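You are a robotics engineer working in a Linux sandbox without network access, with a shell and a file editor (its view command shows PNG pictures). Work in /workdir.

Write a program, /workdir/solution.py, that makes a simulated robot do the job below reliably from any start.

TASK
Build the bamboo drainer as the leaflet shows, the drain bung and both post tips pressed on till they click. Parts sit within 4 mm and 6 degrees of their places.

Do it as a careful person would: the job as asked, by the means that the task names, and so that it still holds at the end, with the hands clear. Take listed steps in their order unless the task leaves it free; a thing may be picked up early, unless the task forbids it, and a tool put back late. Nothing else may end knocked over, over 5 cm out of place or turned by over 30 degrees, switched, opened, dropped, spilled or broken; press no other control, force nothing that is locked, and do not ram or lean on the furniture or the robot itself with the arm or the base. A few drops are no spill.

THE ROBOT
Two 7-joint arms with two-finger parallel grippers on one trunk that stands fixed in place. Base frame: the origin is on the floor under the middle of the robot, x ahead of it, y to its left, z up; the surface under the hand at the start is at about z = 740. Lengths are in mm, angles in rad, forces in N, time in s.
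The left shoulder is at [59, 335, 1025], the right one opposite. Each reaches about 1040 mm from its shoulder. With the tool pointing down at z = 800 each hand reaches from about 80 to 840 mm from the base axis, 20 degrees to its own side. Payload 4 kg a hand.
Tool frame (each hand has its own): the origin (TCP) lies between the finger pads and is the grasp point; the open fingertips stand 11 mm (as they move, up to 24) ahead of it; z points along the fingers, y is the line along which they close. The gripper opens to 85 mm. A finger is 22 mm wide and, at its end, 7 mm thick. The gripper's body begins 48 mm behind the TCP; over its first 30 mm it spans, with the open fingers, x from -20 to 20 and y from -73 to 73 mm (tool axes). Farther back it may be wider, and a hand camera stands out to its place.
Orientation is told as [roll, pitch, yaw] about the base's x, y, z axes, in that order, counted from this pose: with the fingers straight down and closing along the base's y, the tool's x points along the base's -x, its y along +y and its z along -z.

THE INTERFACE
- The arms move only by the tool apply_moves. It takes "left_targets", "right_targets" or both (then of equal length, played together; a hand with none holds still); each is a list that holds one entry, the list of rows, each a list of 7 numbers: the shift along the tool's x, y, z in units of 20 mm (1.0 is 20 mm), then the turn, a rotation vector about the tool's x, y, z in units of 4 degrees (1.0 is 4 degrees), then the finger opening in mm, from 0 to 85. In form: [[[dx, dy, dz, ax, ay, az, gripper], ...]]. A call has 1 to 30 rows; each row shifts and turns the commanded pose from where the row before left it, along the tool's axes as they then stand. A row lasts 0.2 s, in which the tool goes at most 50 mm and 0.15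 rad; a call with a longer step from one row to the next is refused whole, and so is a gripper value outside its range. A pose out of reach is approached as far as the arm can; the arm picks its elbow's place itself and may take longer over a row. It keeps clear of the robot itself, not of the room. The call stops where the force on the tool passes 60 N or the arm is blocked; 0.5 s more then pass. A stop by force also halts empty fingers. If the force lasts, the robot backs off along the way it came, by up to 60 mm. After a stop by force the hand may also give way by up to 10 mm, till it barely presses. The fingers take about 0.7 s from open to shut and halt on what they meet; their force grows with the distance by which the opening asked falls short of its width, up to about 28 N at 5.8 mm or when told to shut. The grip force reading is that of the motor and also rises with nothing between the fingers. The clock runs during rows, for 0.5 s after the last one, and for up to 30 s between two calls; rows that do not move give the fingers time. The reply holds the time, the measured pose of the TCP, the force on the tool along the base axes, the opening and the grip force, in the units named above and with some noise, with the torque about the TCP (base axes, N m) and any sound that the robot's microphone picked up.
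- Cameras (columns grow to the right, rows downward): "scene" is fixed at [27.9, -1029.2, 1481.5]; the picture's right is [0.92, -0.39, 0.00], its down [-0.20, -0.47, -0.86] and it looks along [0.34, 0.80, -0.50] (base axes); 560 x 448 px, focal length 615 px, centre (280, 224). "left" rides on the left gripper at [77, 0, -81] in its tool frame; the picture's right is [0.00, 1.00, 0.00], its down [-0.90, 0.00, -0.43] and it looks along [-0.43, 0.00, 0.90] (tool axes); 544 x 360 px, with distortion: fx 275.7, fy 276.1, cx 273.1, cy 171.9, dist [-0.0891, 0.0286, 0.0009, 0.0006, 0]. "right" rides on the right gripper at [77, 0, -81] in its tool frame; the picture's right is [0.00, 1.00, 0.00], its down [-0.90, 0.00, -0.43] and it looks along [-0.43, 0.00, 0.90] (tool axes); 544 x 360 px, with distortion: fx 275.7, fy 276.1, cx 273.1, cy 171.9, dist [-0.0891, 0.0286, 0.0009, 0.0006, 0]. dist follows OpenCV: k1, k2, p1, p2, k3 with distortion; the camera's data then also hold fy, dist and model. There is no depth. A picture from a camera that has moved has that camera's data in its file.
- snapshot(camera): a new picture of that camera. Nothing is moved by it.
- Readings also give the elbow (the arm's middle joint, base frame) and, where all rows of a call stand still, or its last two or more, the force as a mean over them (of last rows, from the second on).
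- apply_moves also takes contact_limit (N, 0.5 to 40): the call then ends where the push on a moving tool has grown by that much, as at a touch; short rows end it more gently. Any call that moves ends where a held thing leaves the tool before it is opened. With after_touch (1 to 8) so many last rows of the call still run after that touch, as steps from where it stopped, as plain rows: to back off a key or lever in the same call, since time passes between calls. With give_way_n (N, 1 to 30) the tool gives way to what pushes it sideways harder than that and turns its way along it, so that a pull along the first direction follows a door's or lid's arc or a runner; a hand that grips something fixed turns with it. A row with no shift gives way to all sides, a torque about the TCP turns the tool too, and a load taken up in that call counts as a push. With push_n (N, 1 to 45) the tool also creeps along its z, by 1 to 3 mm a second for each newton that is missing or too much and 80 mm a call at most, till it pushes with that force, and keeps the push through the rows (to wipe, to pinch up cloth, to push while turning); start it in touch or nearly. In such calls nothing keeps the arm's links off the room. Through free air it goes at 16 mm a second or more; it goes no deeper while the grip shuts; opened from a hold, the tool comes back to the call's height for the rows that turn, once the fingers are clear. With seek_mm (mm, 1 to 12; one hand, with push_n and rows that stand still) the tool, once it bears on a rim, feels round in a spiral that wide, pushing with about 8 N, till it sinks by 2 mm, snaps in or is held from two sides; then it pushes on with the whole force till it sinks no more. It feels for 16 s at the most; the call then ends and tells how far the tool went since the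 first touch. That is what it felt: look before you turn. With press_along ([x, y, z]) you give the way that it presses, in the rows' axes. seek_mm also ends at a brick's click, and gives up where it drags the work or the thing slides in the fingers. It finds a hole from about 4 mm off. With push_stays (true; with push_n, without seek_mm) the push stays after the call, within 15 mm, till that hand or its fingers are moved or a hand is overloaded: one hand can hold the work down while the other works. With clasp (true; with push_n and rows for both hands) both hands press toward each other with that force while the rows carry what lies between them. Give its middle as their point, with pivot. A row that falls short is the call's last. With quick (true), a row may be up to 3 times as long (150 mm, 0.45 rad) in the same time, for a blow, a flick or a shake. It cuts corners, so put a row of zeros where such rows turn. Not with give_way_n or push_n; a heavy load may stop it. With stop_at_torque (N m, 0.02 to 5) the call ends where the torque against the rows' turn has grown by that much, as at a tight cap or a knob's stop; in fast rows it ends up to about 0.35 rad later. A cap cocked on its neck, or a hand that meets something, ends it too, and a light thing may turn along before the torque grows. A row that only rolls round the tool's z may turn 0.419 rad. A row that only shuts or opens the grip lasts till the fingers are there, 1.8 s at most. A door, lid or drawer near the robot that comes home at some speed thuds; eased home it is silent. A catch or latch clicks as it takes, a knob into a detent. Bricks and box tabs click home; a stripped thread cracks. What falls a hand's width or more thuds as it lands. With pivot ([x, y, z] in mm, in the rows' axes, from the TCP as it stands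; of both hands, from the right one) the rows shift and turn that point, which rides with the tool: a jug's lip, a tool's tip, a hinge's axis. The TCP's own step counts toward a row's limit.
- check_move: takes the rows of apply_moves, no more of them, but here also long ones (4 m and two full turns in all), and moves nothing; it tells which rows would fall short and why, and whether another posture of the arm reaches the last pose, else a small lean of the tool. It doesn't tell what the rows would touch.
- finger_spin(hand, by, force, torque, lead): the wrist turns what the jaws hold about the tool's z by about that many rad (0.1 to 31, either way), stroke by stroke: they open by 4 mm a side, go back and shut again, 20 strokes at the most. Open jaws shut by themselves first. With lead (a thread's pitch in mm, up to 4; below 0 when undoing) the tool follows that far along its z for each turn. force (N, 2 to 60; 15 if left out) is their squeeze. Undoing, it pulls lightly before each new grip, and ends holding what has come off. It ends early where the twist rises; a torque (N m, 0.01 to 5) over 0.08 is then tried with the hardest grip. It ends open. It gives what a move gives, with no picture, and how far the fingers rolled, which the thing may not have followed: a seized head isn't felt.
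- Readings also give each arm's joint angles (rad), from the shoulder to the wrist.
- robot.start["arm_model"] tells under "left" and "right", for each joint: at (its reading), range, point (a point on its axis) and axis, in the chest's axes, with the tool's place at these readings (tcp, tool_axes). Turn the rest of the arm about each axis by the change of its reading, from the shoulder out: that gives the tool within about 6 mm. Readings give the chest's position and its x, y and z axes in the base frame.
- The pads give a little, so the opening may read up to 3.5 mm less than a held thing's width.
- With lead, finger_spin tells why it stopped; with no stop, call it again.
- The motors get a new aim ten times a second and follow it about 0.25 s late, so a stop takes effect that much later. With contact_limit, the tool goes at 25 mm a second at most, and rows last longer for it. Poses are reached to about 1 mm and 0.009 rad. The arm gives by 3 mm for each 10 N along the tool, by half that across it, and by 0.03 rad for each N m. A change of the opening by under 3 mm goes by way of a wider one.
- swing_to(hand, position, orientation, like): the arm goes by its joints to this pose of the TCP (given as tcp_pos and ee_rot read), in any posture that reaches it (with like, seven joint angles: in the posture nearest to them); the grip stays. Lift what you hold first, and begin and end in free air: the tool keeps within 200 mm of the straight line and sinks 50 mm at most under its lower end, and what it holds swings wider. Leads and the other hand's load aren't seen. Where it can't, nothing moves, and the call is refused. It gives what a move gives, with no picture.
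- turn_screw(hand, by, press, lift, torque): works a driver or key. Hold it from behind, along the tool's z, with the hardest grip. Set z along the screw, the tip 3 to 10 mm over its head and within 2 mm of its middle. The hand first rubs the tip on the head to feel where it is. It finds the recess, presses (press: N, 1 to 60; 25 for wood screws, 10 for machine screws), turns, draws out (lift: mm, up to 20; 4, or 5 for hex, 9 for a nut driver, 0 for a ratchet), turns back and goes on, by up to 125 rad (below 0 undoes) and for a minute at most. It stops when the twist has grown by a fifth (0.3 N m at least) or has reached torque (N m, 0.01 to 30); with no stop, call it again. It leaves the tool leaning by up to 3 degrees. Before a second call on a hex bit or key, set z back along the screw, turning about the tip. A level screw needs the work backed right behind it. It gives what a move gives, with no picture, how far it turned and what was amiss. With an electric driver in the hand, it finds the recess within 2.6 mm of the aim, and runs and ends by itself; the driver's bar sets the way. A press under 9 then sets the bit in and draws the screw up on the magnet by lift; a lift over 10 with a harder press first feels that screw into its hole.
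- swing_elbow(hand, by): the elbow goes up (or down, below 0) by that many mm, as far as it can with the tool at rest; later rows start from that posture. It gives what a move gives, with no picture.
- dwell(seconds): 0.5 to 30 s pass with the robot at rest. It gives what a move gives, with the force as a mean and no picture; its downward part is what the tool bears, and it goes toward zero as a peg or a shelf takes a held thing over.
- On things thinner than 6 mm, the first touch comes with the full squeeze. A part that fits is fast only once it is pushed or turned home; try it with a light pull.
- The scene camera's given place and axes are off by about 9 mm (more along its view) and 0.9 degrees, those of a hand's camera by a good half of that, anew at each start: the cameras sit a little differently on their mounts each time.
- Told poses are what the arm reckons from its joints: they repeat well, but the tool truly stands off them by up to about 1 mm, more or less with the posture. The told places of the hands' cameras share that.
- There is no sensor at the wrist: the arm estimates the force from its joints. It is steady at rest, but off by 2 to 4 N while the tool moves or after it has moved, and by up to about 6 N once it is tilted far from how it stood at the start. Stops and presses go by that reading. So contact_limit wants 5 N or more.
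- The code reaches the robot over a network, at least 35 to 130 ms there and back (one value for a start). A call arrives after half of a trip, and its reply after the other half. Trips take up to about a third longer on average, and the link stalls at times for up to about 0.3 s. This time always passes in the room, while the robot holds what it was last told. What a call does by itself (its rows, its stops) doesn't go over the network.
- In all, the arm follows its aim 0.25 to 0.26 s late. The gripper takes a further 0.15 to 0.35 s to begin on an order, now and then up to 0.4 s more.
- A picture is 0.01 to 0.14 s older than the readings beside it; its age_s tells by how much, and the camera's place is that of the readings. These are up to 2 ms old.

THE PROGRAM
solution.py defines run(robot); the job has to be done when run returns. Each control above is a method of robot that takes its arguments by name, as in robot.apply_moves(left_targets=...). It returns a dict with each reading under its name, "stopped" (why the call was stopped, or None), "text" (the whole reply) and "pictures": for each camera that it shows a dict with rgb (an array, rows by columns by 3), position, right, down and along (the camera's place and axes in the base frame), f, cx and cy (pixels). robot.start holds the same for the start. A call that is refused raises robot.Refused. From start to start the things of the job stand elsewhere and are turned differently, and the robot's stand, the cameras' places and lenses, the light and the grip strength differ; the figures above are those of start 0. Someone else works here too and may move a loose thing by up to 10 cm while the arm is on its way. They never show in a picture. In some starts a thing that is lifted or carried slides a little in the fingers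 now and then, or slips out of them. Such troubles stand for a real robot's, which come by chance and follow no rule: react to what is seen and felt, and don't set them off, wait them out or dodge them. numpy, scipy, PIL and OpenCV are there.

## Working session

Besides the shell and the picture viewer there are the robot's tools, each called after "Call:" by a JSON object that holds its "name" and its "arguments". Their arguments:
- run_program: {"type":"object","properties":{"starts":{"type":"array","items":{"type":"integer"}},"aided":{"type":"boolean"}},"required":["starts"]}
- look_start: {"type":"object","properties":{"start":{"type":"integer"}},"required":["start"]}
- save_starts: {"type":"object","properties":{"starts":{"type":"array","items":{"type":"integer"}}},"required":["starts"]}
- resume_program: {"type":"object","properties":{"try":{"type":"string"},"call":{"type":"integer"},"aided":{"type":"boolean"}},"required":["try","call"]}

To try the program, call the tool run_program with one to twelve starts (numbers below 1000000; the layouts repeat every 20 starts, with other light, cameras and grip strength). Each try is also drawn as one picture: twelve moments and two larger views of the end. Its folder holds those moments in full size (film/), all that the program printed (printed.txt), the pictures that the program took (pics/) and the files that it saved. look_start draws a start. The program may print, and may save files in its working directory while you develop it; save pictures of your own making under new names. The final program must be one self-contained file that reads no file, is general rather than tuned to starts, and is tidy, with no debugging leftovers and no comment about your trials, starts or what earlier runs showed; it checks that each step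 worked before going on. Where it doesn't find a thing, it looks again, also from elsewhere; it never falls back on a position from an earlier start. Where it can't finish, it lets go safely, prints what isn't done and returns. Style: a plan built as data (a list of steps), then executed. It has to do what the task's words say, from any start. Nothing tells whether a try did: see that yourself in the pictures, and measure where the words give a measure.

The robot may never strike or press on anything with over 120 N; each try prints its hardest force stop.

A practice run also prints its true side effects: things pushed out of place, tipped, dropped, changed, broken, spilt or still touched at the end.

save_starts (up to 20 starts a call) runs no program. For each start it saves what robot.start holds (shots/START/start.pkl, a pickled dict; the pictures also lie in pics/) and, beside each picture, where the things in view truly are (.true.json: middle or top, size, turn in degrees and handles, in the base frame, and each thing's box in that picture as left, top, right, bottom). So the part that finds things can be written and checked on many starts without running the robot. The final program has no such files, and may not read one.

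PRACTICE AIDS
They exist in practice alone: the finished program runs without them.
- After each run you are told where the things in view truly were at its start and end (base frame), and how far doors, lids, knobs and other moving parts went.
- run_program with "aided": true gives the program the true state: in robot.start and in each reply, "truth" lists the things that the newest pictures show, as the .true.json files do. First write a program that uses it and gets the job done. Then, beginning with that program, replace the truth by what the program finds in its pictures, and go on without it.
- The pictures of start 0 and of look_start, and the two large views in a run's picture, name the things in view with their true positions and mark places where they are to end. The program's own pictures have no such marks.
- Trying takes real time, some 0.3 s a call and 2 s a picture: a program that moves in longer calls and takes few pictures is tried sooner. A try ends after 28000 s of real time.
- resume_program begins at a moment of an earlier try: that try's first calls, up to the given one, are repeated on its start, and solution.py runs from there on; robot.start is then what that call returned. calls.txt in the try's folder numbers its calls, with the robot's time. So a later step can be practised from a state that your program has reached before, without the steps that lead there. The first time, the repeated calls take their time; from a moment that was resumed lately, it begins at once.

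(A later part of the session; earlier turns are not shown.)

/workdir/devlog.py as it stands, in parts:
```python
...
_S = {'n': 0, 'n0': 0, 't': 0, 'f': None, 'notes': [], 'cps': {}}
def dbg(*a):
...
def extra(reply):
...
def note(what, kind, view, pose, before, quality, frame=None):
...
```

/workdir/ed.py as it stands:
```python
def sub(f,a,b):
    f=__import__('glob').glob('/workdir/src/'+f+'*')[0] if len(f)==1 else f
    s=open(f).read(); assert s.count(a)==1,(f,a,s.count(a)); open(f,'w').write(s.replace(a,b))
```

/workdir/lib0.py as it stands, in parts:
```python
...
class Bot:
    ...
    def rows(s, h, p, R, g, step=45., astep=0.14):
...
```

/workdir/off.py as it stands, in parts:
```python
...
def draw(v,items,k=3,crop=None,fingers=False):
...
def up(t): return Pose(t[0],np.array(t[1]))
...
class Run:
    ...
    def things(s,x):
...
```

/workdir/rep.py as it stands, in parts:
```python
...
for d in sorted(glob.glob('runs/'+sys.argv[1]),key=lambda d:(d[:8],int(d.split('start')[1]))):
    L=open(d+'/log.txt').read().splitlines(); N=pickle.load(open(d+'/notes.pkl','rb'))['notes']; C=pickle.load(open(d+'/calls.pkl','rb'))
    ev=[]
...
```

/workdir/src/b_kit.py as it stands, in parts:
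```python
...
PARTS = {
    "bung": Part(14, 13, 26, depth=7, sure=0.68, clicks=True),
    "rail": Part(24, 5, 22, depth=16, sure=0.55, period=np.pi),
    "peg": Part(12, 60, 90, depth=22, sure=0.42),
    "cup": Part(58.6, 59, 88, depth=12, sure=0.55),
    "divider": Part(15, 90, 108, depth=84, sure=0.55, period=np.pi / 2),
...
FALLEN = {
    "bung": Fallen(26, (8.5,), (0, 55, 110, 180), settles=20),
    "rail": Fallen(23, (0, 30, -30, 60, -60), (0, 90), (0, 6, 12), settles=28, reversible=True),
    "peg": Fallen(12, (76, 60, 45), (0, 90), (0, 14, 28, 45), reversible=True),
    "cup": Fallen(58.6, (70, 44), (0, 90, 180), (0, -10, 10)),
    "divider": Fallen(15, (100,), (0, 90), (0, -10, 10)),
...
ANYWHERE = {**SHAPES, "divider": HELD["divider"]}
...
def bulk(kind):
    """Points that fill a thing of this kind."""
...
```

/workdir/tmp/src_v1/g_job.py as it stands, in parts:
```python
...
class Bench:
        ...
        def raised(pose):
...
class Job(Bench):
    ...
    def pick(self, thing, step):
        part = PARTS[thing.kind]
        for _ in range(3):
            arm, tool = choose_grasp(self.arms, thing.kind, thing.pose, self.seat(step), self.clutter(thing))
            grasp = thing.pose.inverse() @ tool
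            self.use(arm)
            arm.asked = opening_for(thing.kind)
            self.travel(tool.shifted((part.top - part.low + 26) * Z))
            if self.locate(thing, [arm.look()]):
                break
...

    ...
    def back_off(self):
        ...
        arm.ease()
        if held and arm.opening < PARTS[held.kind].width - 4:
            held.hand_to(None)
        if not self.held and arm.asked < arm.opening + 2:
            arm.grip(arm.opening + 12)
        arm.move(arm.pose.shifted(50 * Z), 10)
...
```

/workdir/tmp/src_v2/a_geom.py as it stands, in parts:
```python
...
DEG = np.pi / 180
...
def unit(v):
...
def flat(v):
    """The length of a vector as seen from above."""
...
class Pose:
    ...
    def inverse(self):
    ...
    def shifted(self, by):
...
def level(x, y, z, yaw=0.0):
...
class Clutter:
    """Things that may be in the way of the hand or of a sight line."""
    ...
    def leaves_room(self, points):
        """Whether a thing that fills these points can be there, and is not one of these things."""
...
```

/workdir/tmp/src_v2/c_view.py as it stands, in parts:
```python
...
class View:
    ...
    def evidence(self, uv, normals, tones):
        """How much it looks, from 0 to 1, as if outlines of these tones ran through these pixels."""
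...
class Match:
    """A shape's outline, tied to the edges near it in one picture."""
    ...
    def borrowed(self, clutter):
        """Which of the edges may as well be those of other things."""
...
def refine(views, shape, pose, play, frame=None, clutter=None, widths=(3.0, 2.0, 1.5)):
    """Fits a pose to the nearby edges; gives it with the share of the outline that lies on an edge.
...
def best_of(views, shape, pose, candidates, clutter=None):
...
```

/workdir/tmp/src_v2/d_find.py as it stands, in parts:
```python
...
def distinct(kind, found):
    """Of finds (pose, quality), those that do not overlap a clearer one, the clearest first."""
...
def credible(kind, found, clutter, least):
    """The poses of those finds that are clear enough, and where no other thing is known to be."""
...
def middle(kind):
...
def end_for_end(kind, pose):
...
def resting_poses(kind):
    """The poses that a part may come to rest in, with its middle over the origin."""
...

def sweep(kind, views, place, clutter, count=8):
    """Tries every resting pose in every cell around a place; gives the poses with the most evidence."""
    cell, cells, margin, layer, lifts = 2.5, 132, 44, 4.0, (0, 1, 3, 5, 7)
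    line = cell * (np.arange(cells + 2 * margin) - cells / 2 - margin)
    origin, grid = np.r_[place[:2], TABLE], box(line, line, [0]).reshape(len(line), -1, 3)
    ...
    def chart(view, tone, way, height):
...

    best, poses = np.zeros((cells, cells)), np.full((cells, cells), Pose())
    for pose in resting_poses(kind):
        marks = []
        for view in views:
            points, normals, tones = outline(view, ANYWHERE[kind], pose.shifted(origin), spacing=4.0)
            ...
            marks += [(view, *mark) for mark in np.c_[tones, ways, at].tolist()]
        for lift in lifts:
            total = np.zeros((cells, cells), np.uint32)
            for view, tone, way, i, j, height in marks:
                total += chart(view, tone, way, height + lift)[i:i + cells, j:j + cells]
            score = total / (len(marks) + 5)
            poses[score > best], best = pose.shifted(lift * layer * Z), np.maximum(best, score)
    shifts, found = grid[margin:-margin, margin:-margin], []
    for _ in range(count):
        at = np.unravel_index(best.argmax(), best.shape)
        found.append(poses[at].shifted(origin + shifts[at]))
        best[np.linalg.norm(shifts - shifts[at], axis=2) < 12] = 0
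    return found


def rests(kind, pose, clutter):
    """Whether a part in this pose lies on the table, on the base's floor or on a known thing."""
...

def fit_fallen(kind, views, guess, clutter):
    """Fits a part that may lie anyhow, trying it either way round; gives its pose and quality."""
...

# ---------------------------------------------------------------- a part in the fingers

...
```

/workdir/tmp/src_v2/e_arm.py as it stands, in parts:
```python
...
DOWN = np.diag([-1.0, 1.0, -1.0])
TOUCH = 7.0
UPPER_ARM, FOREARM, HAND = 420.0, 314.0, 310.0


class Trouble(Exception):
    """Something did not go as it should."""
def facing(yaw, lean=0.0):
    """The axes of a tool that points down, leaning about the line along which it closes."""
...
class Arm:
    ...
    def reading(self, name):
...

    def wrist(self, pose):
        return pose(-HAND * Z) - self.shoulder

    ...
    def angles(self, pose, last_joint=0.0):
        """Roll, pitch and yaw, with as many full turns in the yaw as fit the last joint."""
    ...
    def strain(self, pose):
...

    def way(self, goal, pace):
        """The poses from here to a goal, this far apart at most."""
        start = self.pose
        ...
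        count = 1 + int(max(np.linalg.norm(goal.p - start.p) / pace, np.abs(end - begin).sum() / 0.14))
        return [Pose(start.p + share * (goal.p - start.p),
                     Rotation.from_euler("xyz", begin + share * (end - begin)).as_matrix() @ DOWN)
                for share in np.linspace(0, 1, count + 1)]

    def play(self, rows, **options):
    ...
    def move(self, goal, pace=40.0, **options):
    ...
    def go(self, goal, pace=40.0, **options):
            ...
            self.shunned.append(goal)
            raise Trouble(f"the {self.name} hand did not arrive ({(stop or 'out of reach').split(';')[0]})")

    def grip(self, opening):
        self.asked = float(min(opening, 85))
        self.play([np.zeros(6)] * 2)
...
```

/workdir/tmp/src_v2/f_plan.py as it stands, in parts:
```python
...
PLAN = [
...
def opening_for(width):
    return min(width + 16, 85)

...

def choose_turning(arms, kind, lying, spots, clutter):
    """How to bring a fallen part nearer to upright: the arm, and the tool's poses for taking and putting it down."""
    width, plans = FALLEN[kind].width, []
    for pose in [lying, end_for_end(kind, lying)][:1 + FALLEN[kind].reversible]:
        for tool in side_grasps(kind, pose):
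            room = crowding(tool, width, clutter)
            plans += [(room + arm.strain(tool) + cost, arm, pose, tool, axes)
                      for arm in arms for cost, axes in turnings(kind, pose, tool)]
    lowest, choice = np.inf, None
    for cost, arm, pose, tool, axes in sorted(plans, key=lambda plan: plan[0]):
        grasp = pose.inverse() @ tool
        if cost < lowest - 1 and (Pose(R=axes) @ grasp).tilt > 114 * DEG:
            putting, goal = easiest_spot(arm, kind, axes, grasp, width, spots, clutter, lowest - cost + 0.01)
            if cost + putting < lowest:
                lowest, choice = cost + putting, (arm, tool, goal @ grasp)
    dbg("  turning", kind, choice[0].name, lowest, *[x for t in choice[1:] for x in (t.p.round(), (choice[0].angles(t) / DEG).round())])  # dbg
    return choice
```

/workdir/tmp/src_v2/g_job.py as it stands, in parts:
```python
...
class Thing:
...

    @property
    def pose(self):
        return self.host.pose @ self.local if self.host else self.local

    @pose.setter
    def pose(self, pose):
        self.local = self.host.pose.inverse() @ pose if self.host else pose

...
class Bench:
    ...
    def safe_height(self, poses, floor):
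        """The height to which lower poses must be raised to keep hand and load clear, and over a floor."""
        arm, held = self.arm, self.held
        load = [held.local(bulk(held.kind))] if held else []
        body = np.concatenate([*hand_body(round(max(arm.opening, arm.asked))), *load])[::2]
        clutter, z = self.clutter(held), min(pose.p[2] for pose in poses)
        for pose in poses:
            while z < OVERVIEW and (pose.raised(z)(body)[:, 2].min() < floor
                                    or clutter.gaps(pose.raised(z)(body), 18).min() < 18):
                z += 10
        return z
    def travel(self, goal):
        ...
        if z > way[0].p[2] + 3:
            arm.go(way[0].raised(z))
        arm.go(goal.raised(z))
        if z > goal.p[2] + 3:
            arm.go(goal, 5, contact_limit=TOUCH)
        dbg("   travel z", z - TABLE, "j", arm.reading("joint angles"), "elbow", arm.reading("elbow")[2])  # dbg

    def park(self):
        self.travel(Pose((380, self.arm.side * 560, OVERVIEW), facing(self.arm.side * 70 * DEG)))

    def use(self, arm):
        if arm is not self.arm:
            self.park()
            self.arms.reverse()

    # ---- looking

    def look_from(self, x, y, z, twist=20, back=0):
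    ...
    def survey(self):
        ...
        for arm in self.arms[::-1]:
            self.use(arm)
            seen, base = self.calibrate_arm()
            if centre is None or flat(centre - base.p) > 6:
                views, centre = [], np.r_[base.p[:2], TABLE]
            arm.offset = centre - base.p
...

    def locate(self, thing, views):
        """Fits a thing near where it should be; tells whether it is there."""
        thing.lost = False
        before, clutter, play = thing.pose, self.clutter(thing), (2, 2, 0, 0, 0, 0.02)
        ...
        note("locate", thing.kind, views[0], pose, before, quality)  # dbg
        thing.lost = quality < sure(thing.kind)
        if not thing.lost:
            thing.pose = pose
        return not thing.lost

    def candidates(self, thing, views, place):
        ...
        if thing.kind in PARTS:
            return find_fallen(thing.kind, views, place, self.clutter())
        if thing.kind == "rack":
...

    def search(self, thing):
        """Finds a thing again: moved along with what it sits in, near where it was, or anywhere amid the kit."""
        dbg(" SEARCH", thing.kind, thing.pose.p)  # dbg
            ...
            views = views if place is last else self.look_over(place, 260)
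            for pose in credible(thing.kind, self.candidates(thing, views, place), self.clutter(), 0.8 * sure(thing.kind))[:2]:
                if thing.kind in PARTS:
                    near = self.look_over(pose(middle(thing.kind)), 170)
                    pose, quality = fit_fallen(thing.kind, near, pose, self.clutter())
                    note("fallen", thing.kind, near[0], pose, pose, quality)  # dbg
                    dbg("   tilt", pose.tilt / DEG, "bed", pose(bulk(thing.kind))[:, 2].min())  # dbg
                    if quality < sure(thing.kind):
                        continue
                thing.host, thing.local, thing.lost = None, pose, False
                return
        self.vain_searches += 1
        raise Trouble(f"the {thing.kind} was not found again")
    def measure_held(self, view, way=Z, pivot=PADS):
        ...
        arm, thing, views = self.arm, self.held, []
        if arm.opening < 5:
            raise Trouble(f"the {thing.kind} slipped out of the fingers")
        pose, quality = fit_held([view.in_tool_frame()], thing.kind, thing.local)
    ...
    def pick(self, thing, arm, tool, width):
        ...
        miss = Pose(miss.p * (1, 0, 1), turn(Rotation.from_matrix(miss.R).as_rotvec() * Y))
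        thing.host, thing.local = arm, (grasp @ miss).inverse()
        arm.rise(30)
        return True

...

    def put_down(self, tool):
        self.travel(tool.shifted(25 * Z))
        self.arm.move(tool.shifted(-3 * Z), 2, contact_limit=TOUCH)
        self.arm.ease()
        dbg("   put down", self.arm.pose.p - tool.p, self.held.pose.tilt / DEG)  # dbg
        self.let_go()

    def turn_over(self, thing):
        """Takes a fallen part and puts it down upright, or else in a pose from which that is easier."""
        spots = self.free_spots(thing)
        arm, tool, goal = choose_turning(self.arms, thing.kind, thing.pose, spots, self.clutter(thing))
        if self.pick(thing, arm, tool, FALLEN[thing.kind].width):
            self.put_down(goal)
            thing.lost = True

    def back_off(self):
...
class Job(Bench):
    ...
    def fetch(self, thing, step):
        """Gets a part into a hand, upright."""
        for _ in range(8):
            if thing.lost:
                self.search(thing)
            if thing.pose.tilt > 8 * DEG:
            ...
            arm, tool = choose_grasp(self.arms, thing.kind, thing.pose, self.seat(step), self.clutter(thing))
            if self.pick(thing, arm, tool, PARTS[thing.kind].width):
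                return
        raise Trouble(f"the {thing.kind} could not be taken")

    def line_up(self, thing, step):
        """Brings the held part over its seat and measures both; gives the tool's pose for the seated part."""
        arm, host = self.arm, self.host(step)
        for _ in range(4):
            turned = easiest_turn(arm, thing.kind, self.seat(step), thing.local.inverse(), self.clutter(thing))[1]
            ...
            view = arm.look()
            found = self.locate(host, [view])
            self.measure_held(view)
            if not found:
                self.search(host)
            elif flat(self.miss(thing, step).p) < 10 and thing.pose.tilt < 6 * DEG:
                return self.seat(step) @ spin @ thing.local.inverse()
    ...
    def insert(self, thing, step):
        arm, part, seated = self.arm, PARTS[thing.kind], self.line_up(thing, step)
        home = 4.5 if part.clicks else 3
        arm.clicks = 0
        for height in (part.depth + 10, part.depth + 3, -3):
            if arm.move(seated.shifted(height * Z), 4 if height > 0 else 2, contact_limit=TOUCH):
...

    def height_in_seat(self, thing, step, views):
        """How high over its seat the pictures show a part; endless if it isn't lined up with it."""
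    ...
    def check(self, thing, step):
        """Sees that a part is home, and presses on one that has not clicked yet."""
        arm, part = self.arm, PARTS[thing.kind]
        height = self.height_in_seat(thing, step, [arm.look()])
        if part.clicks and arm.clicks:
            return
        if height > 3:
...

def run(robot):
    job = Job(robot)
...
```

```bash
cd /workdir && python - <<'E'
from ed import sub
# --- finder: several orientations for each place
sub('d','''def sweep(kind, views, place, clutter, count=8):
    """Tries every resting pose in every cell around a place; gives the poses with the most evidence."""
    cell, cells, margin, layer, lifts = 2.5, 132, 44, 4.0, (0, 1, 3, 5, 7)
''','''def alike(kind, a, b):
    """Whether a part points much the same way in two poses."""
    cosines = np.diag(a.R.T @ b.R)[0 if kind == "rail" else 2:]
    return (np.abs(cosines) if FALLEN[kind].reversible else cosines).min() > np.cos(12 / PARTS[kind].top)


def sweep(kind, views, place, reach, clutter):
    """Tries every resting pose in every cell around a place, on the table and on low things.

    Gives the poses and the cells, and for each pair of them the most evidence and the height that has it."""
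    cell, margin, layer, lifts = 2.5, 44, 4.0, np.array([0, 1, 3, 5, 7])
    cells = 2 * round(reach / cell)
''')
sub('d','''    best, poses = np.zeros((cells, cells)), np.full((cells, cells), Pose())
    for pose in resting_poses(kind):
        marks = []
''','''    poses, scores, heights = list(resting_poses(kind)), [], []
    for pose in poses:
        marks, totals = [], np.zeros((len(lifts), cells, cells), np.uint32)
''')
sub('d','''        for lift in lifts:
            total = np.zeros((cells, cells), np.uint32)
            for view, tone, way, i, j, height in marks:
                total += chart(view, tone, way, height + lift)[i:i + cells, j:j + cells]
            score = total / (len(marks) + 5)
            poses[score > best], best = pose.shifted(lift * layer * Z), np.maximum(best, score)
    shifts, found = grid[margin:-margin, margin:-margin], []
    for _ in range(count):
        at = np.unravel_index(best.argmax(), best.shape)
        found.append(poses[at].shifted(origin + shifts[at]))
        best[np.linalg.norm(shifts - shifts[at], axis=2) < 12] = 0
    return found
''','''        for total, lift in zip(totals, lifts.tolist()):
            for view, tone, way, i, j, height in marks:
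                total += chart(view, tone, way, height + lift)[i:i + cells, j:j + cells]
        scores.append(totals.max(0).ravel().astype(np.float32) / (len(marks) + 5))
        heights.append((layer * lifts).astype(np.uint8)[totals.argmax(0).ravel()])
    return poses, origin + grid[margin:-margin, margin:-margin].reshape(-1, 3), np.array(scores), np.array(heights)


def guess_fallen(kind, views, place, reach, clutter):
    """The likeliest poses of a part around a place: for each of a few spots, several ways to lie there."""
    poses, cells, scores, heights = sweep(kind, views, place, reach, clutter)
    best = scores.max(0)
    for _ in range(max(reach // 25, 1)):
        near, guesses = np.flatnonzero(np.linalg.norm(cells - cells[best.argmax()], axis=1) < 16), []
        for i in np.argsort(-scores[:, near].max(1))[:40]:
            at = near[scores[i, near].argmax()]
            if len(guesses) < 6 and scores[i, at] > 0.7 * best.max():
                guess = poses[i].shifted(cells[at] + heights[i, at] * Z)
                guesses += [guess] * (not any(alike(kind, guess, other) for other in guesses))
        best[near] = 0
        yield guesses
''')
a=open('src/d_find.py').read(); i=a.index('def fit_fallen'); j=a.index('# ---------------------------------------------------------------- a part in the fingers')
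a=a[:i]+'''def fit_fallen(kind, views, pose, clutter):
    """Fits a part that may lie anyhow; gives its pose and, for each point of its outline, how well it is seen."""
    shape = ANYWHERE[kind]
    for widths in ((5, 4), (3, 2, 1.5)):
        pose, _ = refine(views, shape, pose, (4, 4, 4, 0.2, 0.2, 0.2), Pose(pose(middle(kind))), clutter, widths)
    if FALLEN[kind].reversible and pose.tilt > np.pi / 2:
        pose = end_for_end(kind, pose)
    if pose.tilt < min(10 * DEG, 2.5 / bulk(kind)[:, 0].max()):
        upright = level(*pose(middle(kind)) - middle(kind), pose.yaw)
        pose, _ = refine(views, shape, upright, (3, 3, 3, 0, 0, 0.1), None, clutter)
    matches = [Match(view, shape, pose, 1.5, clutter) for view in views]
    hits = np.concatenate([[0]] + [m.hits(pose) * (1 - m.borrowed(clutter) / 2) for m in matches if len(m.points)])
    return pose, hits * rests(kind, pose, clutter)


def find_fallen(kind, views, place, reach, clutter):
    """The things of this kind that lie or stand around a place, as (pose, quality), the clearest first."""
    fits = [max((fit_fallen(kind, views, guess, clutter) for guess in guesses), key=lambda fit: (fit[1] - 0.6).sum())
            for guesses in guess_fallen(kind, views, place, reach, clutter) if guesses]
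    return distinct(kind, [(pose, hits.mean()) for pose, hits in fits])


'''+a[j:]
open('src/d_find.py','w').write(a)
E
cat > t_find3.py <<'E'
"""t_find3.py RUN KIND x y reach n1 n2 ...: find_fallen on the three views that end at these calls"""
from off import *
import sys
r=Run(sys.argv[1]); kind=sys.argv[2]; place=np.r_[float(sys.argv[3]),float(sys.argv[4]),740]; reach=int(sys.argv[5]); ims=[]
for n in map(int,sys.argv[6:]):
    vs=[r.view(m) for m in sorted(r.files) if m<=n][-3:] if 0 else [r.view(m) for m in [m for m in sorted(r.files) if m<=n][-3:]]
    x=[x for x in r.notes if x['n']<=n][-1]; T=r.things(x)
    me=[t for t,l in zip(T,x['state']['lost']) if l] or [min((t for t in T if t.kind==kind),key=lambda t:np.linalg.norm(t.pose.p-up(x['before']).p))]
    cl=Clutter([t.cloud for t in T if t not in me]); t=time.time()
    F=find_fallen(kind,vs,place,reach,cl)
    print(n,'%.0fs'%(time.time()-t),*[(p.p.round().tolist(),round(p.tilt/DEG),round(float(q),2),int(cl.leaves_room(p(bulk(kind))))) for p,q in F[:3]])
    if F: ims+=[draw(v,[(ANYWHERE[kind],F[0][0])],2,300) for v in vs]
sheet(ims,'tmp/a.png',6)
E
python t_find3.py 015_start10 bung 531 -79 165 58 64 149 191; python t_find3.py 015_start10 bung 440 -173 25 70 94 155 167 197
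```

```text
58 8s ([445.0, -183.0, 760.0], 113, 0.95, 1) ([501.0, -210.0, 758.0], 135, 0.7, 0) ([443.0, -204.0, 741.0], 28, 0.61, 0)
64 8s ([445.0, -183.0, 760.0], 111, 0.9, 1) ([499.0, -222.0, 747.0], 63, 0.63, 0) ([529.0, -60.0, 761.0], 121, 0.53, 1)
149 7s ([445.0, -183.0, 760.0], 113, 0.93, 1) ([500.0, -209.0, 758.0], 123, 0.69, 0) ([516.0, -70.0, 760.0], 119, 0.57, 1)
191 7s ([446.0, -182.0, 761.0], 110, 0.97, 1) ([448.0, -206.0, 741.0], 29, 0.69, 0) ([496.0, -218.0, 744.0], 13, 0.66, 0)
70 3s ([445.0, -183.0, 760.0], 111, 0.94, 1)
94 2s ([446.0, -183.0, 760.0], 111, 0.94, 1)
155 2s ([446.0, -183.0, 761.0], 112, 0.96, 1)
167 3s ([446.0, -183.0, 760.0], 111, 0.95, 1)
197 2s ([446.0, -183.0, 761.0], 111, 0.97, 1)
```

```bash
cd /workdir && python - <<'E'
from ed import sub
# --- arm
sub('e','''UPPER_ARM, FOREARM, HAND = 420.0, 314.0, 310.0
''','''UPPER_ARM, FOREARM, HAND = 420.0, 314.0, 310.0
ELBOW_UP = [-0.6, 0.2, 0.0, 1.5, 0.0, 1.4, 2.55]
''')
sub('e','''    def way(self, goal, pace):
''','''    def nearest(self, pose):
        """A pose, shifted in the level plane by as much as it takes to be within reach."""
        wrist = self.wrist(pose)
        least, most = np.sqrt(np.maximum(np.square([255, 726]) - wrist[2] ** 2, 0))
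        return pose.shifted(unit(wrist * (1, 1, 0)) * (np.clip(flat(wrist), least, most) - flat(wrist)))

    def way(self, goal, pace):
''')
sub('e','''        return [Pose(start.p + share * (goal.p - start.p),
                     Rotation.from_euler("xyz", begin + share * (end - begin)).as_matrix() @ DOWN)
                for share in np.linspace(0, 1, count + 1)]
''','''        between = [Pose(start.p + share * (goal.p - start.p),
                        Rotation.from_euler("xyz", begin + share * (end - begin)).as_matrix() @ DOWN)
                   for share in np.arange(1, count) / count]
        return [start, *(map(self.nearest, between) if pace > 10 else between), goal]
''')
sub('e','''    def grip(self, opening):
''','''    def untangle(self):
        """Brings the elbow up and the joints away from their ends, with the hand at the side in free air."""
        if np.abs(self.reading("joint angles") - ELBOW_UP).max() > 1.3:
            with suppress(self.robot.Refused):
                self.reply = self.robot.swing_to(hand=self.name, position=self.reading("tcp_pos").tolist(),
                                                 orientation=self.reading("ee_rot").tolist(), like=ELBOW_UP)
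            dbg("SWING", self.name, self.reading("joint angles"), extra(self.reply))  # dbg

    def grip(self, opening):
''')
# --- plan
sub('f','return min(width + 16, 85)','return min(width + 11, 85)')
sub('f','''def choose_turning(arms, kind, lying, spots, clutter):
    """How to bring a fallen part nearer to upright: the arm, and the tool's poses for taking and putting it down."""
    width, plans = FALLEN[kind].width, []
    for pose in [lying, end_for_end(kind, lying)][:1 + FALLEN[kind].reversible]:
        for tool in side_grasps(kind, pose):
            room = crowding(tool, width, clutter)
            plans += [(room + arm.strain(tool) + cost, arm, pose, tool, axes)
                      for arm in arms for cost, axes in turnings(kind, pose, tool)]
    lowest, choice = np.inf, None
    for cost, arm, pose, tool, axes in sorted(plans, key=lambda plan: plan[0]):
        grasp = pose.inverse() @ tool
        if cost < lowest - 1 and (Pose(R=axes) @ grasp).tilt > 114 * DEG:
            putting, goal = easiest_spot(arm, kind, axes, grasp, width, spots, clutter, lowest - cost + 0.01)
            if cost + putting < lowest:
                lowest, choice = cost + putting, (arm, tool, goal @ grasp)
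    dbg("  turning", kind, choice[0].name, lowest, *[x for t in choice[1:] for x in (t.p.round(), (choice[0].angles(t) / DEG).round())])  # dbg
    return choice
''','''def easiest_turning(takings, kind, width, spots, clutter):
    """Of ways to take a part, as (cost, arm, its pose, the tool's pose), the one to put it down best with.

    Gives that arm and those poses, and the tool's pose for putting the part down."""
    plans = [(cost + more, arm, pose, tool, axes)
             for cost, arm, pose, tool in takings for more, axes in turnings(kind, pose, tool)]
    lowest, choice = np.inf, None
    for cost, arm, pose, tool, axes in sorted(plans, key=lambda plan: plan[0]):
        grasp = pose.inverse() @ tool
        if cost < lowest - 1 and (Pose(R=axes) @ grasp).tilt > 112 * DEG:
            putting, goal = easiest_spot(arm, kind, axes, grasp, width, spots, clutter, lowest - cost + 0.01)
            if cost + putting < lowest:
                lowest, choice = cost + putting, (arm, pose, tool, goal @ grasp)
    if not choice:
        raise Trouble(f"there is no way to put the {kind} down")
    dbg("  turning", kind, choice[0].name, lowest, *[x for t in choice[2:] for x in (t.p.round(), (choice[0].angles(t) / DEG).round())])  # dbg
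    return choice


def choose_turning(arms, kind, lying, spots, clutter):
    """How to take a fallen part so that it can be brought nearer to upright, as (arm, its pose, the tool's pose)."""
    width, takings = FALLEN[kind].width, []
    for pose in [lying, end_for_end(kind, lying)][:1 + FALLEN[kind].reversible]:
        for tool in side_grasps(kind, pose):
            room = crowding(tool, width, clutter)
            takings += [(room + max(arm.strain(tool), arm.strain(tool.shifted(80 * Z))), arm, pose, tool)
                        for arm in arms]
    return easiest_turning(takings, kind, width, spots, clutter)[:3]
''')
# --- bench
sub('g','''            arm.go(way[0].raised(z))
        arm.go(goal.raised(z))
        if z > goal.p[2] + 3:
            arm.go(goal, 5, contact_limit=TOUCH)
''','''            arm.go(arm.nearest(way[0].raised(z)))
        arm.go(arm.nearest(goal.raised(z)))
        if np.linalg.norm(arm.pose.p - goal.p) > 4:
            arm.go(goal, 5, contact_limit=TOUCH)
''')
sub('g','''facing(self.arm.side * 70 * DEG)))
''','''facing(self.arm.side * 70 * DEG)))
        self.arm.untangle()
''')
sub('g','''            self.use(arm)
            seen, base = self.calibrate_arm()
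''','''            self.use(arm)
            self.park()
            seen, base = self.calibrate_arm()
''')
sub('g','''    def locate(self, thing, views):
        """Fits a thing near where it should be; tells whether it is there."""
''','''    def seen_in_place(self, thing, views):
        return refine(views, thing.shape, thing.pose, (1, 1, 0, 0, 0, 0.01), clutter=self.clutter(thing))[1] > 0.8

    def locate(self, thing, views):
        """Fits a thing near where it should be; tells whether it, or something that sits on it, is seen there."""
''')
sub('g','''        thing.lost = quality < sure(thing.kind)
        if not thing.lost:
            thing.pose = pose
        return not thing.lost
''','''        if quality >= sure(thing.kind):
            thing.pose = pose
        else:
            thing.lost = not any(self.seen_in_place(rider, views) for rider in self.things if rider.host is thing)
        return not thing.lost
''')
sub('g','return find_fallen(thing.kind, views, place, self.clutter())','return find_fallen(thing.kind, views, place, 165, self.clutter())')
sub('g','''            for pose in credible(thing.kind, self.candidates(thing, views, place), self.clutter(), 0.8 * sure(thing.kind))[:2]:
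                if thing.kind in PARTS:
                    near = self.look_over(pose(middle(thing.kind)), 170)
                    pose, quality = fit_fallen(thing.kind, near, pose, self.clutter())
                    note("fallen", thing.kind, near[0], pose, pose, quality)  # dbg
                    dbg("   tilt", pose.tilt / DEG, "bed", pose(bulk(thing.kind))[:, 2].min())  # dbg
                    if quality < sure(thing.kind):
                        continue
                thing.host, thing.local, thing.lost = None, pose, False
                return
''','''            found = self.candidates(thing, views, place)
            for guess in credible(thing.kind, found, self.clutter(), 0.8 * sure(thing.kind))[:2]:
                for pose in self.confirm(thing.kind, guess):
                    thing.host, thing.local, thing.lost = None, pose, False
                    return
''')
sub('g','''    def search(self, thing):
''','''    def confirm(self, kind, guess):
        """Looks closely at what seems to be a part; gives its pose in a list if it is one."""
        if kind not in PARTS:
            return [guess]
        place, clutter = guess(middle(kind)), self.clutter()
        found = find_fallen(kind, self.look_over(place, 170), place, 25, clutter)
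        for pose, quality in found: note("fallen", kind, None, pose, pose, quality)  # dbg
        return credible(kind, found, clutter, sure(kind) + 0.1)

    def search(self, thing):
''')
sub('g','''    def put_down(self, tool):
        self.travel(tool.shifted(25 * Z))
        self.arm.move(tool.shifted(-3 * Z), 2, contact_limit=TOUCH)
        self.arm.ease()
        dbg("   put down", self.arm.pose.p - tool.p, self.held.pose.tilt / DEG)  # dbg
        self.let_go()

    def turn_over(self, thing):
        """Takes a fallen part and puts it down upright, or else in a pose from which that is easier."""
        spots = self.free_spots(thing)
        arm, tool, goal = choose_turning(self.arms, thing.kind, thing.pose, spots, self.clutter(thing))
        if self.pick(thing, arm, tool, FALLEN[thing.kind].width):
            self.put_down(goal)
            thing.lost = True
''','''    def put_down(self):
        """Puts the held part down upright, or else in a pose from which that is easier."""
        arm, held = self.arm, self.held
        held.lost = True
        *_, tool = easiest_turning([(0, arm, held.pose, arm.pose)], held.kind, round(arm.opening),
                                   self.free_spots(held), self.clutter())
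        self.travel(tool.shifted(25 * Z))
        arm.move(tool.shifted(-4 * Z), 1.5, contact_limit=TOUCH)
        arm.ease()
        dbg("   put down", arm.pose.p - tool.p, held.pose.tilt / DEG, arm.reading("contact_force"))  # dbg
        self.let_go()

    def turn_over(self, thing):
        spots, clutter = self.free_spots(thing), self.clutter(thing)
        arm, thing.pose, tool = choose_turning(self.arms, thing.kind, thing.pose, spots, clutter)
        if self.pick(thing, arm, tool, FALLEN[thing.kind].width):
            self.put_down()
''')
sub('g','''        arm, held = self.arm, self.held
        with suppress(Trouble):
            if held:
                grasp = held.local.inverse()
                _, pose = easiest_spot(arm, held.kind, held.pose.R, grasp, round(arm.opening), self.free_spots(held),
                                       self.clutter(held))
                self.put_down(pose @ grasp)
''','''        for _ in range(3):
            try:
                if self.held:
                    self.put_down()
            except Trouble:
                self.back_off()
''')
E
sed -n '/def back_off/,/def withdraw/p' src/g_job.py
```

```text
    def back_off(self):
        """Gets the hand free after something went wrong."""
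        arm, held = self.arm, self.held
        with suppress(Trouble):
            arm.ease()
            if not held and arm.asked < arm.opening + 2:
                arm.grip(arm.opening + 12)
            arm.rise(50)
        if held and arm.opening < 5:
            held.hand_to(None)
            held.lost = True

    def withdraw(self):
```

```bash
cd /workdir && python - <<'E'
from ed import sub
sub('e','''    def wrist(self, pose):
''','''    @property
    def tangled(self):
        joints = self.reading("joint angles")
        return np.abs(joints[[0, 2, 4]]).max() > 2.0 or joints[1] < -0.5

    def wrist(self, pose):
''')
sub('g','''            self.use(arm)
            self.park()
''','''            self.use(arm)
''')
sub('g','''            self.arms.reverse()
''','''            self.arms.reverse()
        if arm.tangled:
            self.park()
''')
sub('g','''(grasp @ miss).inverse()
        arm.rise(30)
''','''(grasp @ miss).inverse()
''')
sub('g','''        held.lost = True
        *_, tool =''','''        held.lost = True
        arm.rise(30)
        *_, tool =''')
sub('g','''        if held and arm.opening < 5:
            held.hand_to(None)''','''        if held and arm.opening < PARTS[held.kind].width - 4:
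            held.hand_to(None)''')
sub('g','''        if arm.opening < 5:
            raise''','''        if arm.opening < PARTS[thing.kind].width - 4:
            raise''')
sub('g','''        for _ in range(8):
            if thing.lost:
''','''        if self.held:
            self.put_down()
        for _ in range(8):
            if thing.lost:
''')
sub('g','''PARTS[thing.kind].width):
                return
''','''PARTS[thing.kind].width):
                arm.rise(30)
                return
''')
sub('g','''        arm, host = self.arm, self.host(step)
''','''        arm, host, sought = self.arm, self.host(step), False
''')
sub('g','''            found = self.locate(host, [view])
            self.measure_held(view)
            if not found:
                self.search(host)
''','''            host.lost = not (self.locate(host, [view]) or sought)
            self.measure_held(view)
            if host.lost:
                self.search(host)
                sought = True
''')
a=open('src/g_job.py').read(); i=a.index('    def height_in_seat'); j=a.index('def run(robot)')
a=a[:i]+'''    def misfit(self, thing, step, views):
        """How far the pictures show a part over its seat, or turned on it; endless if they don't show it there."""
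        part, seat, clutter = PARTS[thing.kind], self.seat(step), self.clutter(thing)
        yaws = np.r_[-45:45:3] * DEG if thing.kind == "divider" else [0]
        poses = [seat @ level(0, 0, z, yaw) for z in range(min(part.depth, 22) + 2) for yaw in yaws]
        fits = [refine(views, thing.shape, guess, (0.5, 0.5, 1.5, 0.01, 0.01, 0.02), clutter=clutter)
                for guess in (seat, best_of(views, thing.shape, seat, poses, clutter)[0])]
        pose, quality = fits[fits[1][1] > fits[0][1] + 0.1]
        note("sits", thing.kind, views[0], pose, seat, quality)  # dbg
        miss = seat.inverse() @ pose
        if quality < (0.7 if len(views) == 1 else 0.55) or flat(miss.p) > 3 or miss.tilt > 5 * DEG:
            return np.inf
        thing.pose = pose
        return max(miss.p[2], 40 * abs(miss.yaw) * bool(part.period))

    def check(self, thing, step):
        """Sees that a part is home, and presses on one that has not clicked yet."""
        arm, part = self.arm, PARTS[thing.kind]
        misfit = self.misfit(thing, step, [arm.look()])
        if part.clicks and arm.clicks:
            return
        if misfit > 3 or thing.lost:
            views = self.look_over(self.seat(step).p, 190)
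            self.locate(self.base, views)
            misfit = self.misfit(thing, step, views)
        if part.clicks and misfit < part.depth:
            self.arm.clicks, thing.lost = 0, False
            self.press_on_top(thing)
            if self.arm.clicks:
                return
            misfit = self.misfit(thing, step, self.look_over(self.seat(step).p, 190))
        thing.lost = np.isinf(misfit)
        if misfit > (1.2 if part.clicks else 3):
            thing.hand_to(None)
            raise Trouble(f"the {thing.kind} does not sit in its place")

    def carry_out(self, step):
        dbg("STEP", step.name)  # dbg
        host = self.host(step)
        thing = next(thing for thing in self.of_kind(step.kind) if thing not in self.built.values())
        for _ in range(12):
            try:
                if thing.host is not host:
                    if thing.lost or not self.held:
                        self.fetch(thing, step)
                    self.insert(thing, step)
                    self.let_go(host)
                self.check(thing, step)
                self.built[step.name], thing.lost = thing, False
                return
            except Trouble as why:
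                print(f"{step.name}: {why}")
                dbg("TROUBLE", why)  # dbg
                if self.back_off() and flat(self.miss(thing, step).p) < 15:
                    thing.hand_to(host)     # it may have dropped into its place
                for other in self.things:
                    other.lost = other.lost and other is thing
                if self.vain_searches > 1:
                    break
        raise Trouble(f"the {step.name} could not be fitted")


'''+a[j:]
open('src/g_job.py','w').write(a)
sub('g','"""Gets the hand free after something went wrong."""','"""Gets the hand free after something went wrong; tells whether it has lost its part."""')
sub('g','''        if held and arm.opening < PARTS[held.kind].width - 4:
            held.hand_to(None)
            held.lost = True
''','''        dropped = held and arm.opening < PARTS[held.kind].width - 4
        if dropped:
            held.hand_to(None)
            held.lost = True
        return dropped
''')
sub('g','''        arm, part, seated = self.arm, PARTS[thing.kind], self.line_up(thing, step)
        home = 4.5 if part.clicks else 3
        arm.clicks = 0
''','''        arm, part = self.arm, PARTS[thing.kind]
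        arm.clicks = 0
        seated, home = self.line_up(thing, step), 4.5 if part.clicks else 3
''')
E
cat > q.py <<'E'
from off import *
import glob,collections
Q=collections.defaultdict(list)
import off
def job_of(r,x):
    j=Job.__new__(Job); j.things=r.things(x); j.built={k:j.things[i] for k,i in x['state']['built'].items()}; return j
last={}
def nt(what,kind,v,pose,seat,q): last['q']=q
off.note=nt
for d in sorted(glob.glob('runs/015_start*')):
    r=Run(d[5:])
    for x in r.notes:
        if x['what']=='sits':
            Q[x['kind'],'true'].append(x['q']); j=job_of(r,x); k=len(j.built)
            if k+1<len(PLAN) and (PLAN[k+1].host in j.built or PLAN[k+1].host=='base'):
                s=PLAN[k+1]; t=Thing(s.kind,j.seat(s),j.host(s)); m=j.misfit(t,s,[r.view(x['n'])]); Q[s.kind,'false'].append(last['q'])
for k in sorted(Q): print(k,len(Q[k]),np.percentile(Q[k],[0,5,20,50,80,95,100]))
for run,n in (('015_start11',252),('015_start11',246),('015_start13',380),('015_start13',492),('015_start13',504),('015_start13',140)):
    r=Run(run); x=[x for x in r.notes if x['n']<=n][-1]; j=job_of(r,x); vs=[r.view(m) for m in [m for m in sorted(r.files) if m<=n][-3:]]; out=[]
    j.things=[t for t,l in zip(j.things,x['state']['lost']) if not l and not (t.kind=='divider')]
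    for s in PLAN:
        if s.host in j.built or s.host=='base':
            t=j.built.get(s.name) or Thing(s.kind,j.seat(s),j.host(s)); m=j.misfit(t,s,vs); out.append(f"{s.kind[:3]}{'+' if s.name in j.built else '-'}{last['q']:.2f}"+(f'({m:.1f})' if m<99 else ''))
    print(run,n,*out)
E
python q.py
```

```text
('bung', 'true') 11 [0.89 0.9  0.94 0.95 0.96 0.97 0.98]
('cup', 'false') 10 [0.   0.   0.   0.   0.   0.29 0.53]
('cup', 'true') 10 [0.96 0.96 0.97 0.98 0.98 0.98 0.98]
('divider', 'true') 9 [0.52 0.68 0.93 0.99 1.   1.   1.  ]
('peg', 'false') 100 [0.   0.   0.21 0.32 0.38 0.44 0.5 ]
('peg', 'true') 100 [0.48 0.65 0.78 0.87 0.95 0.98 1.  ]
('post', 'false') 18 [0.24 0.27 0.32 0.36 0.51 0.54 0.61]
('post', 'true') 18 [0.87 0.89 0.93 0.97 1.   1.   1.  ]
('rail', 'false') 22 [0.01 0.02 0.02 0.03 0.13 0.15 0.17]
('rail', 'true') 21 [0.93 0.99 1.   1.   1.   1.   1.  ]
('tip', 'false') 18 [0. 0. 0. 0. 0. 0. 0.]
('tip', 'true') 18 [0.8  0.84 0.94 1.   1.   1.   1.  ]
015_start11 252 bun+0.80(0.0) rai+0.89(0.6) rai+0.83(0.9) peg+0.96(0.0) peg+0.86(0.0) peg+0.81(0.0) peg+0.78(0.0) peg+0.82(0.0) peg+0.94(0.0) peg-0.31 peg-0.75(0.2) peg-0.27 peg-0.35 cup-0.21 pos-0.38 pos-0.43
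015_start11 246 bun+0.79(0.0) rai+0.87(0.8) rai+0.89(0.6) peg+0.87(0.0) peg+0.69(0.0) peg+0.85(0.0) peg+0.80(0.0) peg+0.89(0.0) peg+0.65(0.0) peg-0.45 peg-0.32 peg-0.28 peg-0.35 cup-0.30 pos-0.33 pos-0.33
015_start13 380 bun+0.88(0.0) rai+0.95(0.8) rai+0.97(0.8) peg+0.86(0.0) peg+0.98(0.0) peg+0.90(0.0) peg+0.81(0.0) peg+0.80(0.8) peg+0.86(0.0) peg+0.89(0.0) peg+0.87(0.0) peg+0.88(0.3) peg+0.99(0.4) cup+0.91(1.0) div-0.39 pos-0.35 pos-0.28
015_start13 492 bun+0.88(0.0) rai+0.96(1.0) rai+0.95(1.0) peg+0.90(0.0) peg+0.92(0.0) peg+0.95(0.0) peg+0.89(0.0) peg+0.93(0.0) peg+0.88(0.0) peg+0.87(0.0) peg+0.81(0.3) peg+0.92(0.3) peg+0.93(0.7) cup+0.97(0.4) div-0.96(1.1) pos-0.37 pos-0.26
015_start13 504 bun+0.82(0.0) rai+0.88(0.2) rai+0.98(0.6) peg+0.85(0.2) peg+0.88(0.1) peg+0.91(0.3) peg+0.93(0.0) peg+0.94(0.0) peg+0.91(0.0) peg+0.84(0.0) peg+0.84(0.0) peg+0.89(0.0) peg+0.81(0.0) cup+0.89(0.3) div-0.93(1.3) pos-0.25 pos-0.22Traceback (most recent call last):
  File "/workdir/q.py", line 23, in <module>
    t=j.built.get(s.name) or Thing(s.kind,j.seat(s),j.host(s)); m=j.misfit(t,s,vs); out.append(f"{s.kind[:3]}{'+' if s.name in j.built else '-'}{last['q']:.2f}"+(f'({m:.1f})' if m<99 else ''))
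                                                                  ~~~~~~~~^^^^^^^^
  File "/workdir/src/g_job.py", line 440, in misfit
    part, seat, clutter = PARTS[thing.kind], self.seat(step), self.clutter(thing)
                                             ~~~~~~~~~^^^^^^
  File "/workdir/src/g_job.py", line 362, in seat
    host = self.host(step)
  File "/workdir/src/g_job.py", line 358, in host
    return self.base if step.host == "base" else self.built[step.host]
           ^^^^^^^^^
  File "/workdir/src/g_job.py", line 62, in base
    return self.of_kind("base")[0]
           ~~~~~~~~~~~~~~~~~~~~^^^
IndexError: list index out of range
```

```bash
cd /workdir && cat > drop.py <<'E'

# ---- practice only: let parts fall on purpose
_D = {'at': None, 'rng': np.random.default_rng()}
_P = dict(bung=1, rail=.7, peg=.35, cup=1, divider=1, post=.7, tip=.8)
_play, _carry = Arm.play, Job.carry_out
def _play2(self, rows, **options):
    job = _S['job']
    if job.things and job.held and _D['at'] is not None and np.abs(rows).max() > 0:
        k = _D['at']; _D['at'] -= len(rows)
        if len(rows) > k:
            _D['at'] = None
            if k > 24: _play(self, rows[:k - 24], **options); rows, k = rows[k - 24:], 24
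            rs = [[*map(float, r), self.asked if i < k else min(self.opening + 10, 85)] for i, r in enumerate((list(rows) + [np.zeros(6)] * 3)[:k + 4])]
            self.reply = self.robot.apply_moves(**{f"{self.name}_targets": [rs]}, **options)
            dbg('DROP', job.held.kind, job.base.pose.inverse()(job.held.pose.p).round())
            self.grip(0)
            raise Trouble('dropped')
    return _play(self, rows, **options)
def _carry2(self, step):
    _D['at'] = int(_D['rng'].integers(4, 32)) if _D['rng'].random() < _P[step.kind] else None
    thing = next(thing for thing in self.of_kind(step.kind) if thing not in self.built.values())
    try: _carry(self, step)
    except Trouble as why:
        dbg('FAILED', step.name); _D['at'] = None; self.withdraw(); self.built['x' + step.name] = thing
    self.vain_searches = 0
Arm.play, Job.carry_out = _play2, _carry2
_print = print
def print(*a, **k):
    if 'file' in k or 'CRASH' in a: _print(*a, **k)
E
cat > rep2.py <<'E'
"""rep2.py RUNGLOB [width] [kind]: one line per step with a drop or trouble"""
import sys,glob,re
W=int((sys.argv+[300])[2]); K=(sys.argv+['',''])[3]
for d in sorted(glob.glob('runs/'+sys.argv[1]),key=lambda d:(d[:8],int(d.split('start')[1]))):
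    print(d[5:]); ev=[]; prev=''
    def flush():
        s=' '.join(ev)
        if len(ev)>1 and re.search(K,s): print('  ',s if len(s)<W else s[:W-40]+' ... '+s[-35:])
    for l in open(d+'/log.txt'):
        n=l[1:].split(' ')[0]; t=re.sub(' +',' ',l.split(']',1)[-1].strip()); nums=lambda s:[round(float(x)) for x in re.findall(r'-?\d+\.?\d*',s)]
        if t.startswith('STEP'): ev.append('>'+n) if len(ev)>1 else 0; flush(); ev=[re.sub(' of the (.).*',r'\1',t[5:])+':']
        elif t.startswith('DROP'): ev.append(n+' D'+','.join(map(str,nums(t))))
        elif t.startswith('SEARCH'): ev.append(n+'S'+t.split()[1][:2])
        elif t.startswith('found') and prev.startswith('fallen'): m=re.search(r'\), (\d+), ([\d.]+)',t); ev.append(f'({m[1]}d {m[2]})')
        elif t.startswith('turning') and not prev.startswith('shut'): ev.append('T'+t.split()[2][0]+str(nums(t)[0]))
        elif t.startswith('put down'): ev.append('put%d/%d'%(nums(t)[2],nums(t)[3]))
        elif t.startswith('TROUBLE') and 'dropped' not in t: ev.append(n+'!'+t[12:60].replace('hand did not arrive ',''))
        elif t.startswith(('FAILED','SWING')): ev.append(t.split()[0])
        elif 'Error' in l: ev.append(l.strip())
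        if not t.startswith(('travel','reply')): prev=t
    flush()
E
python build.py calls=2200 extra=drop.py
```

```text
1756 lines
```

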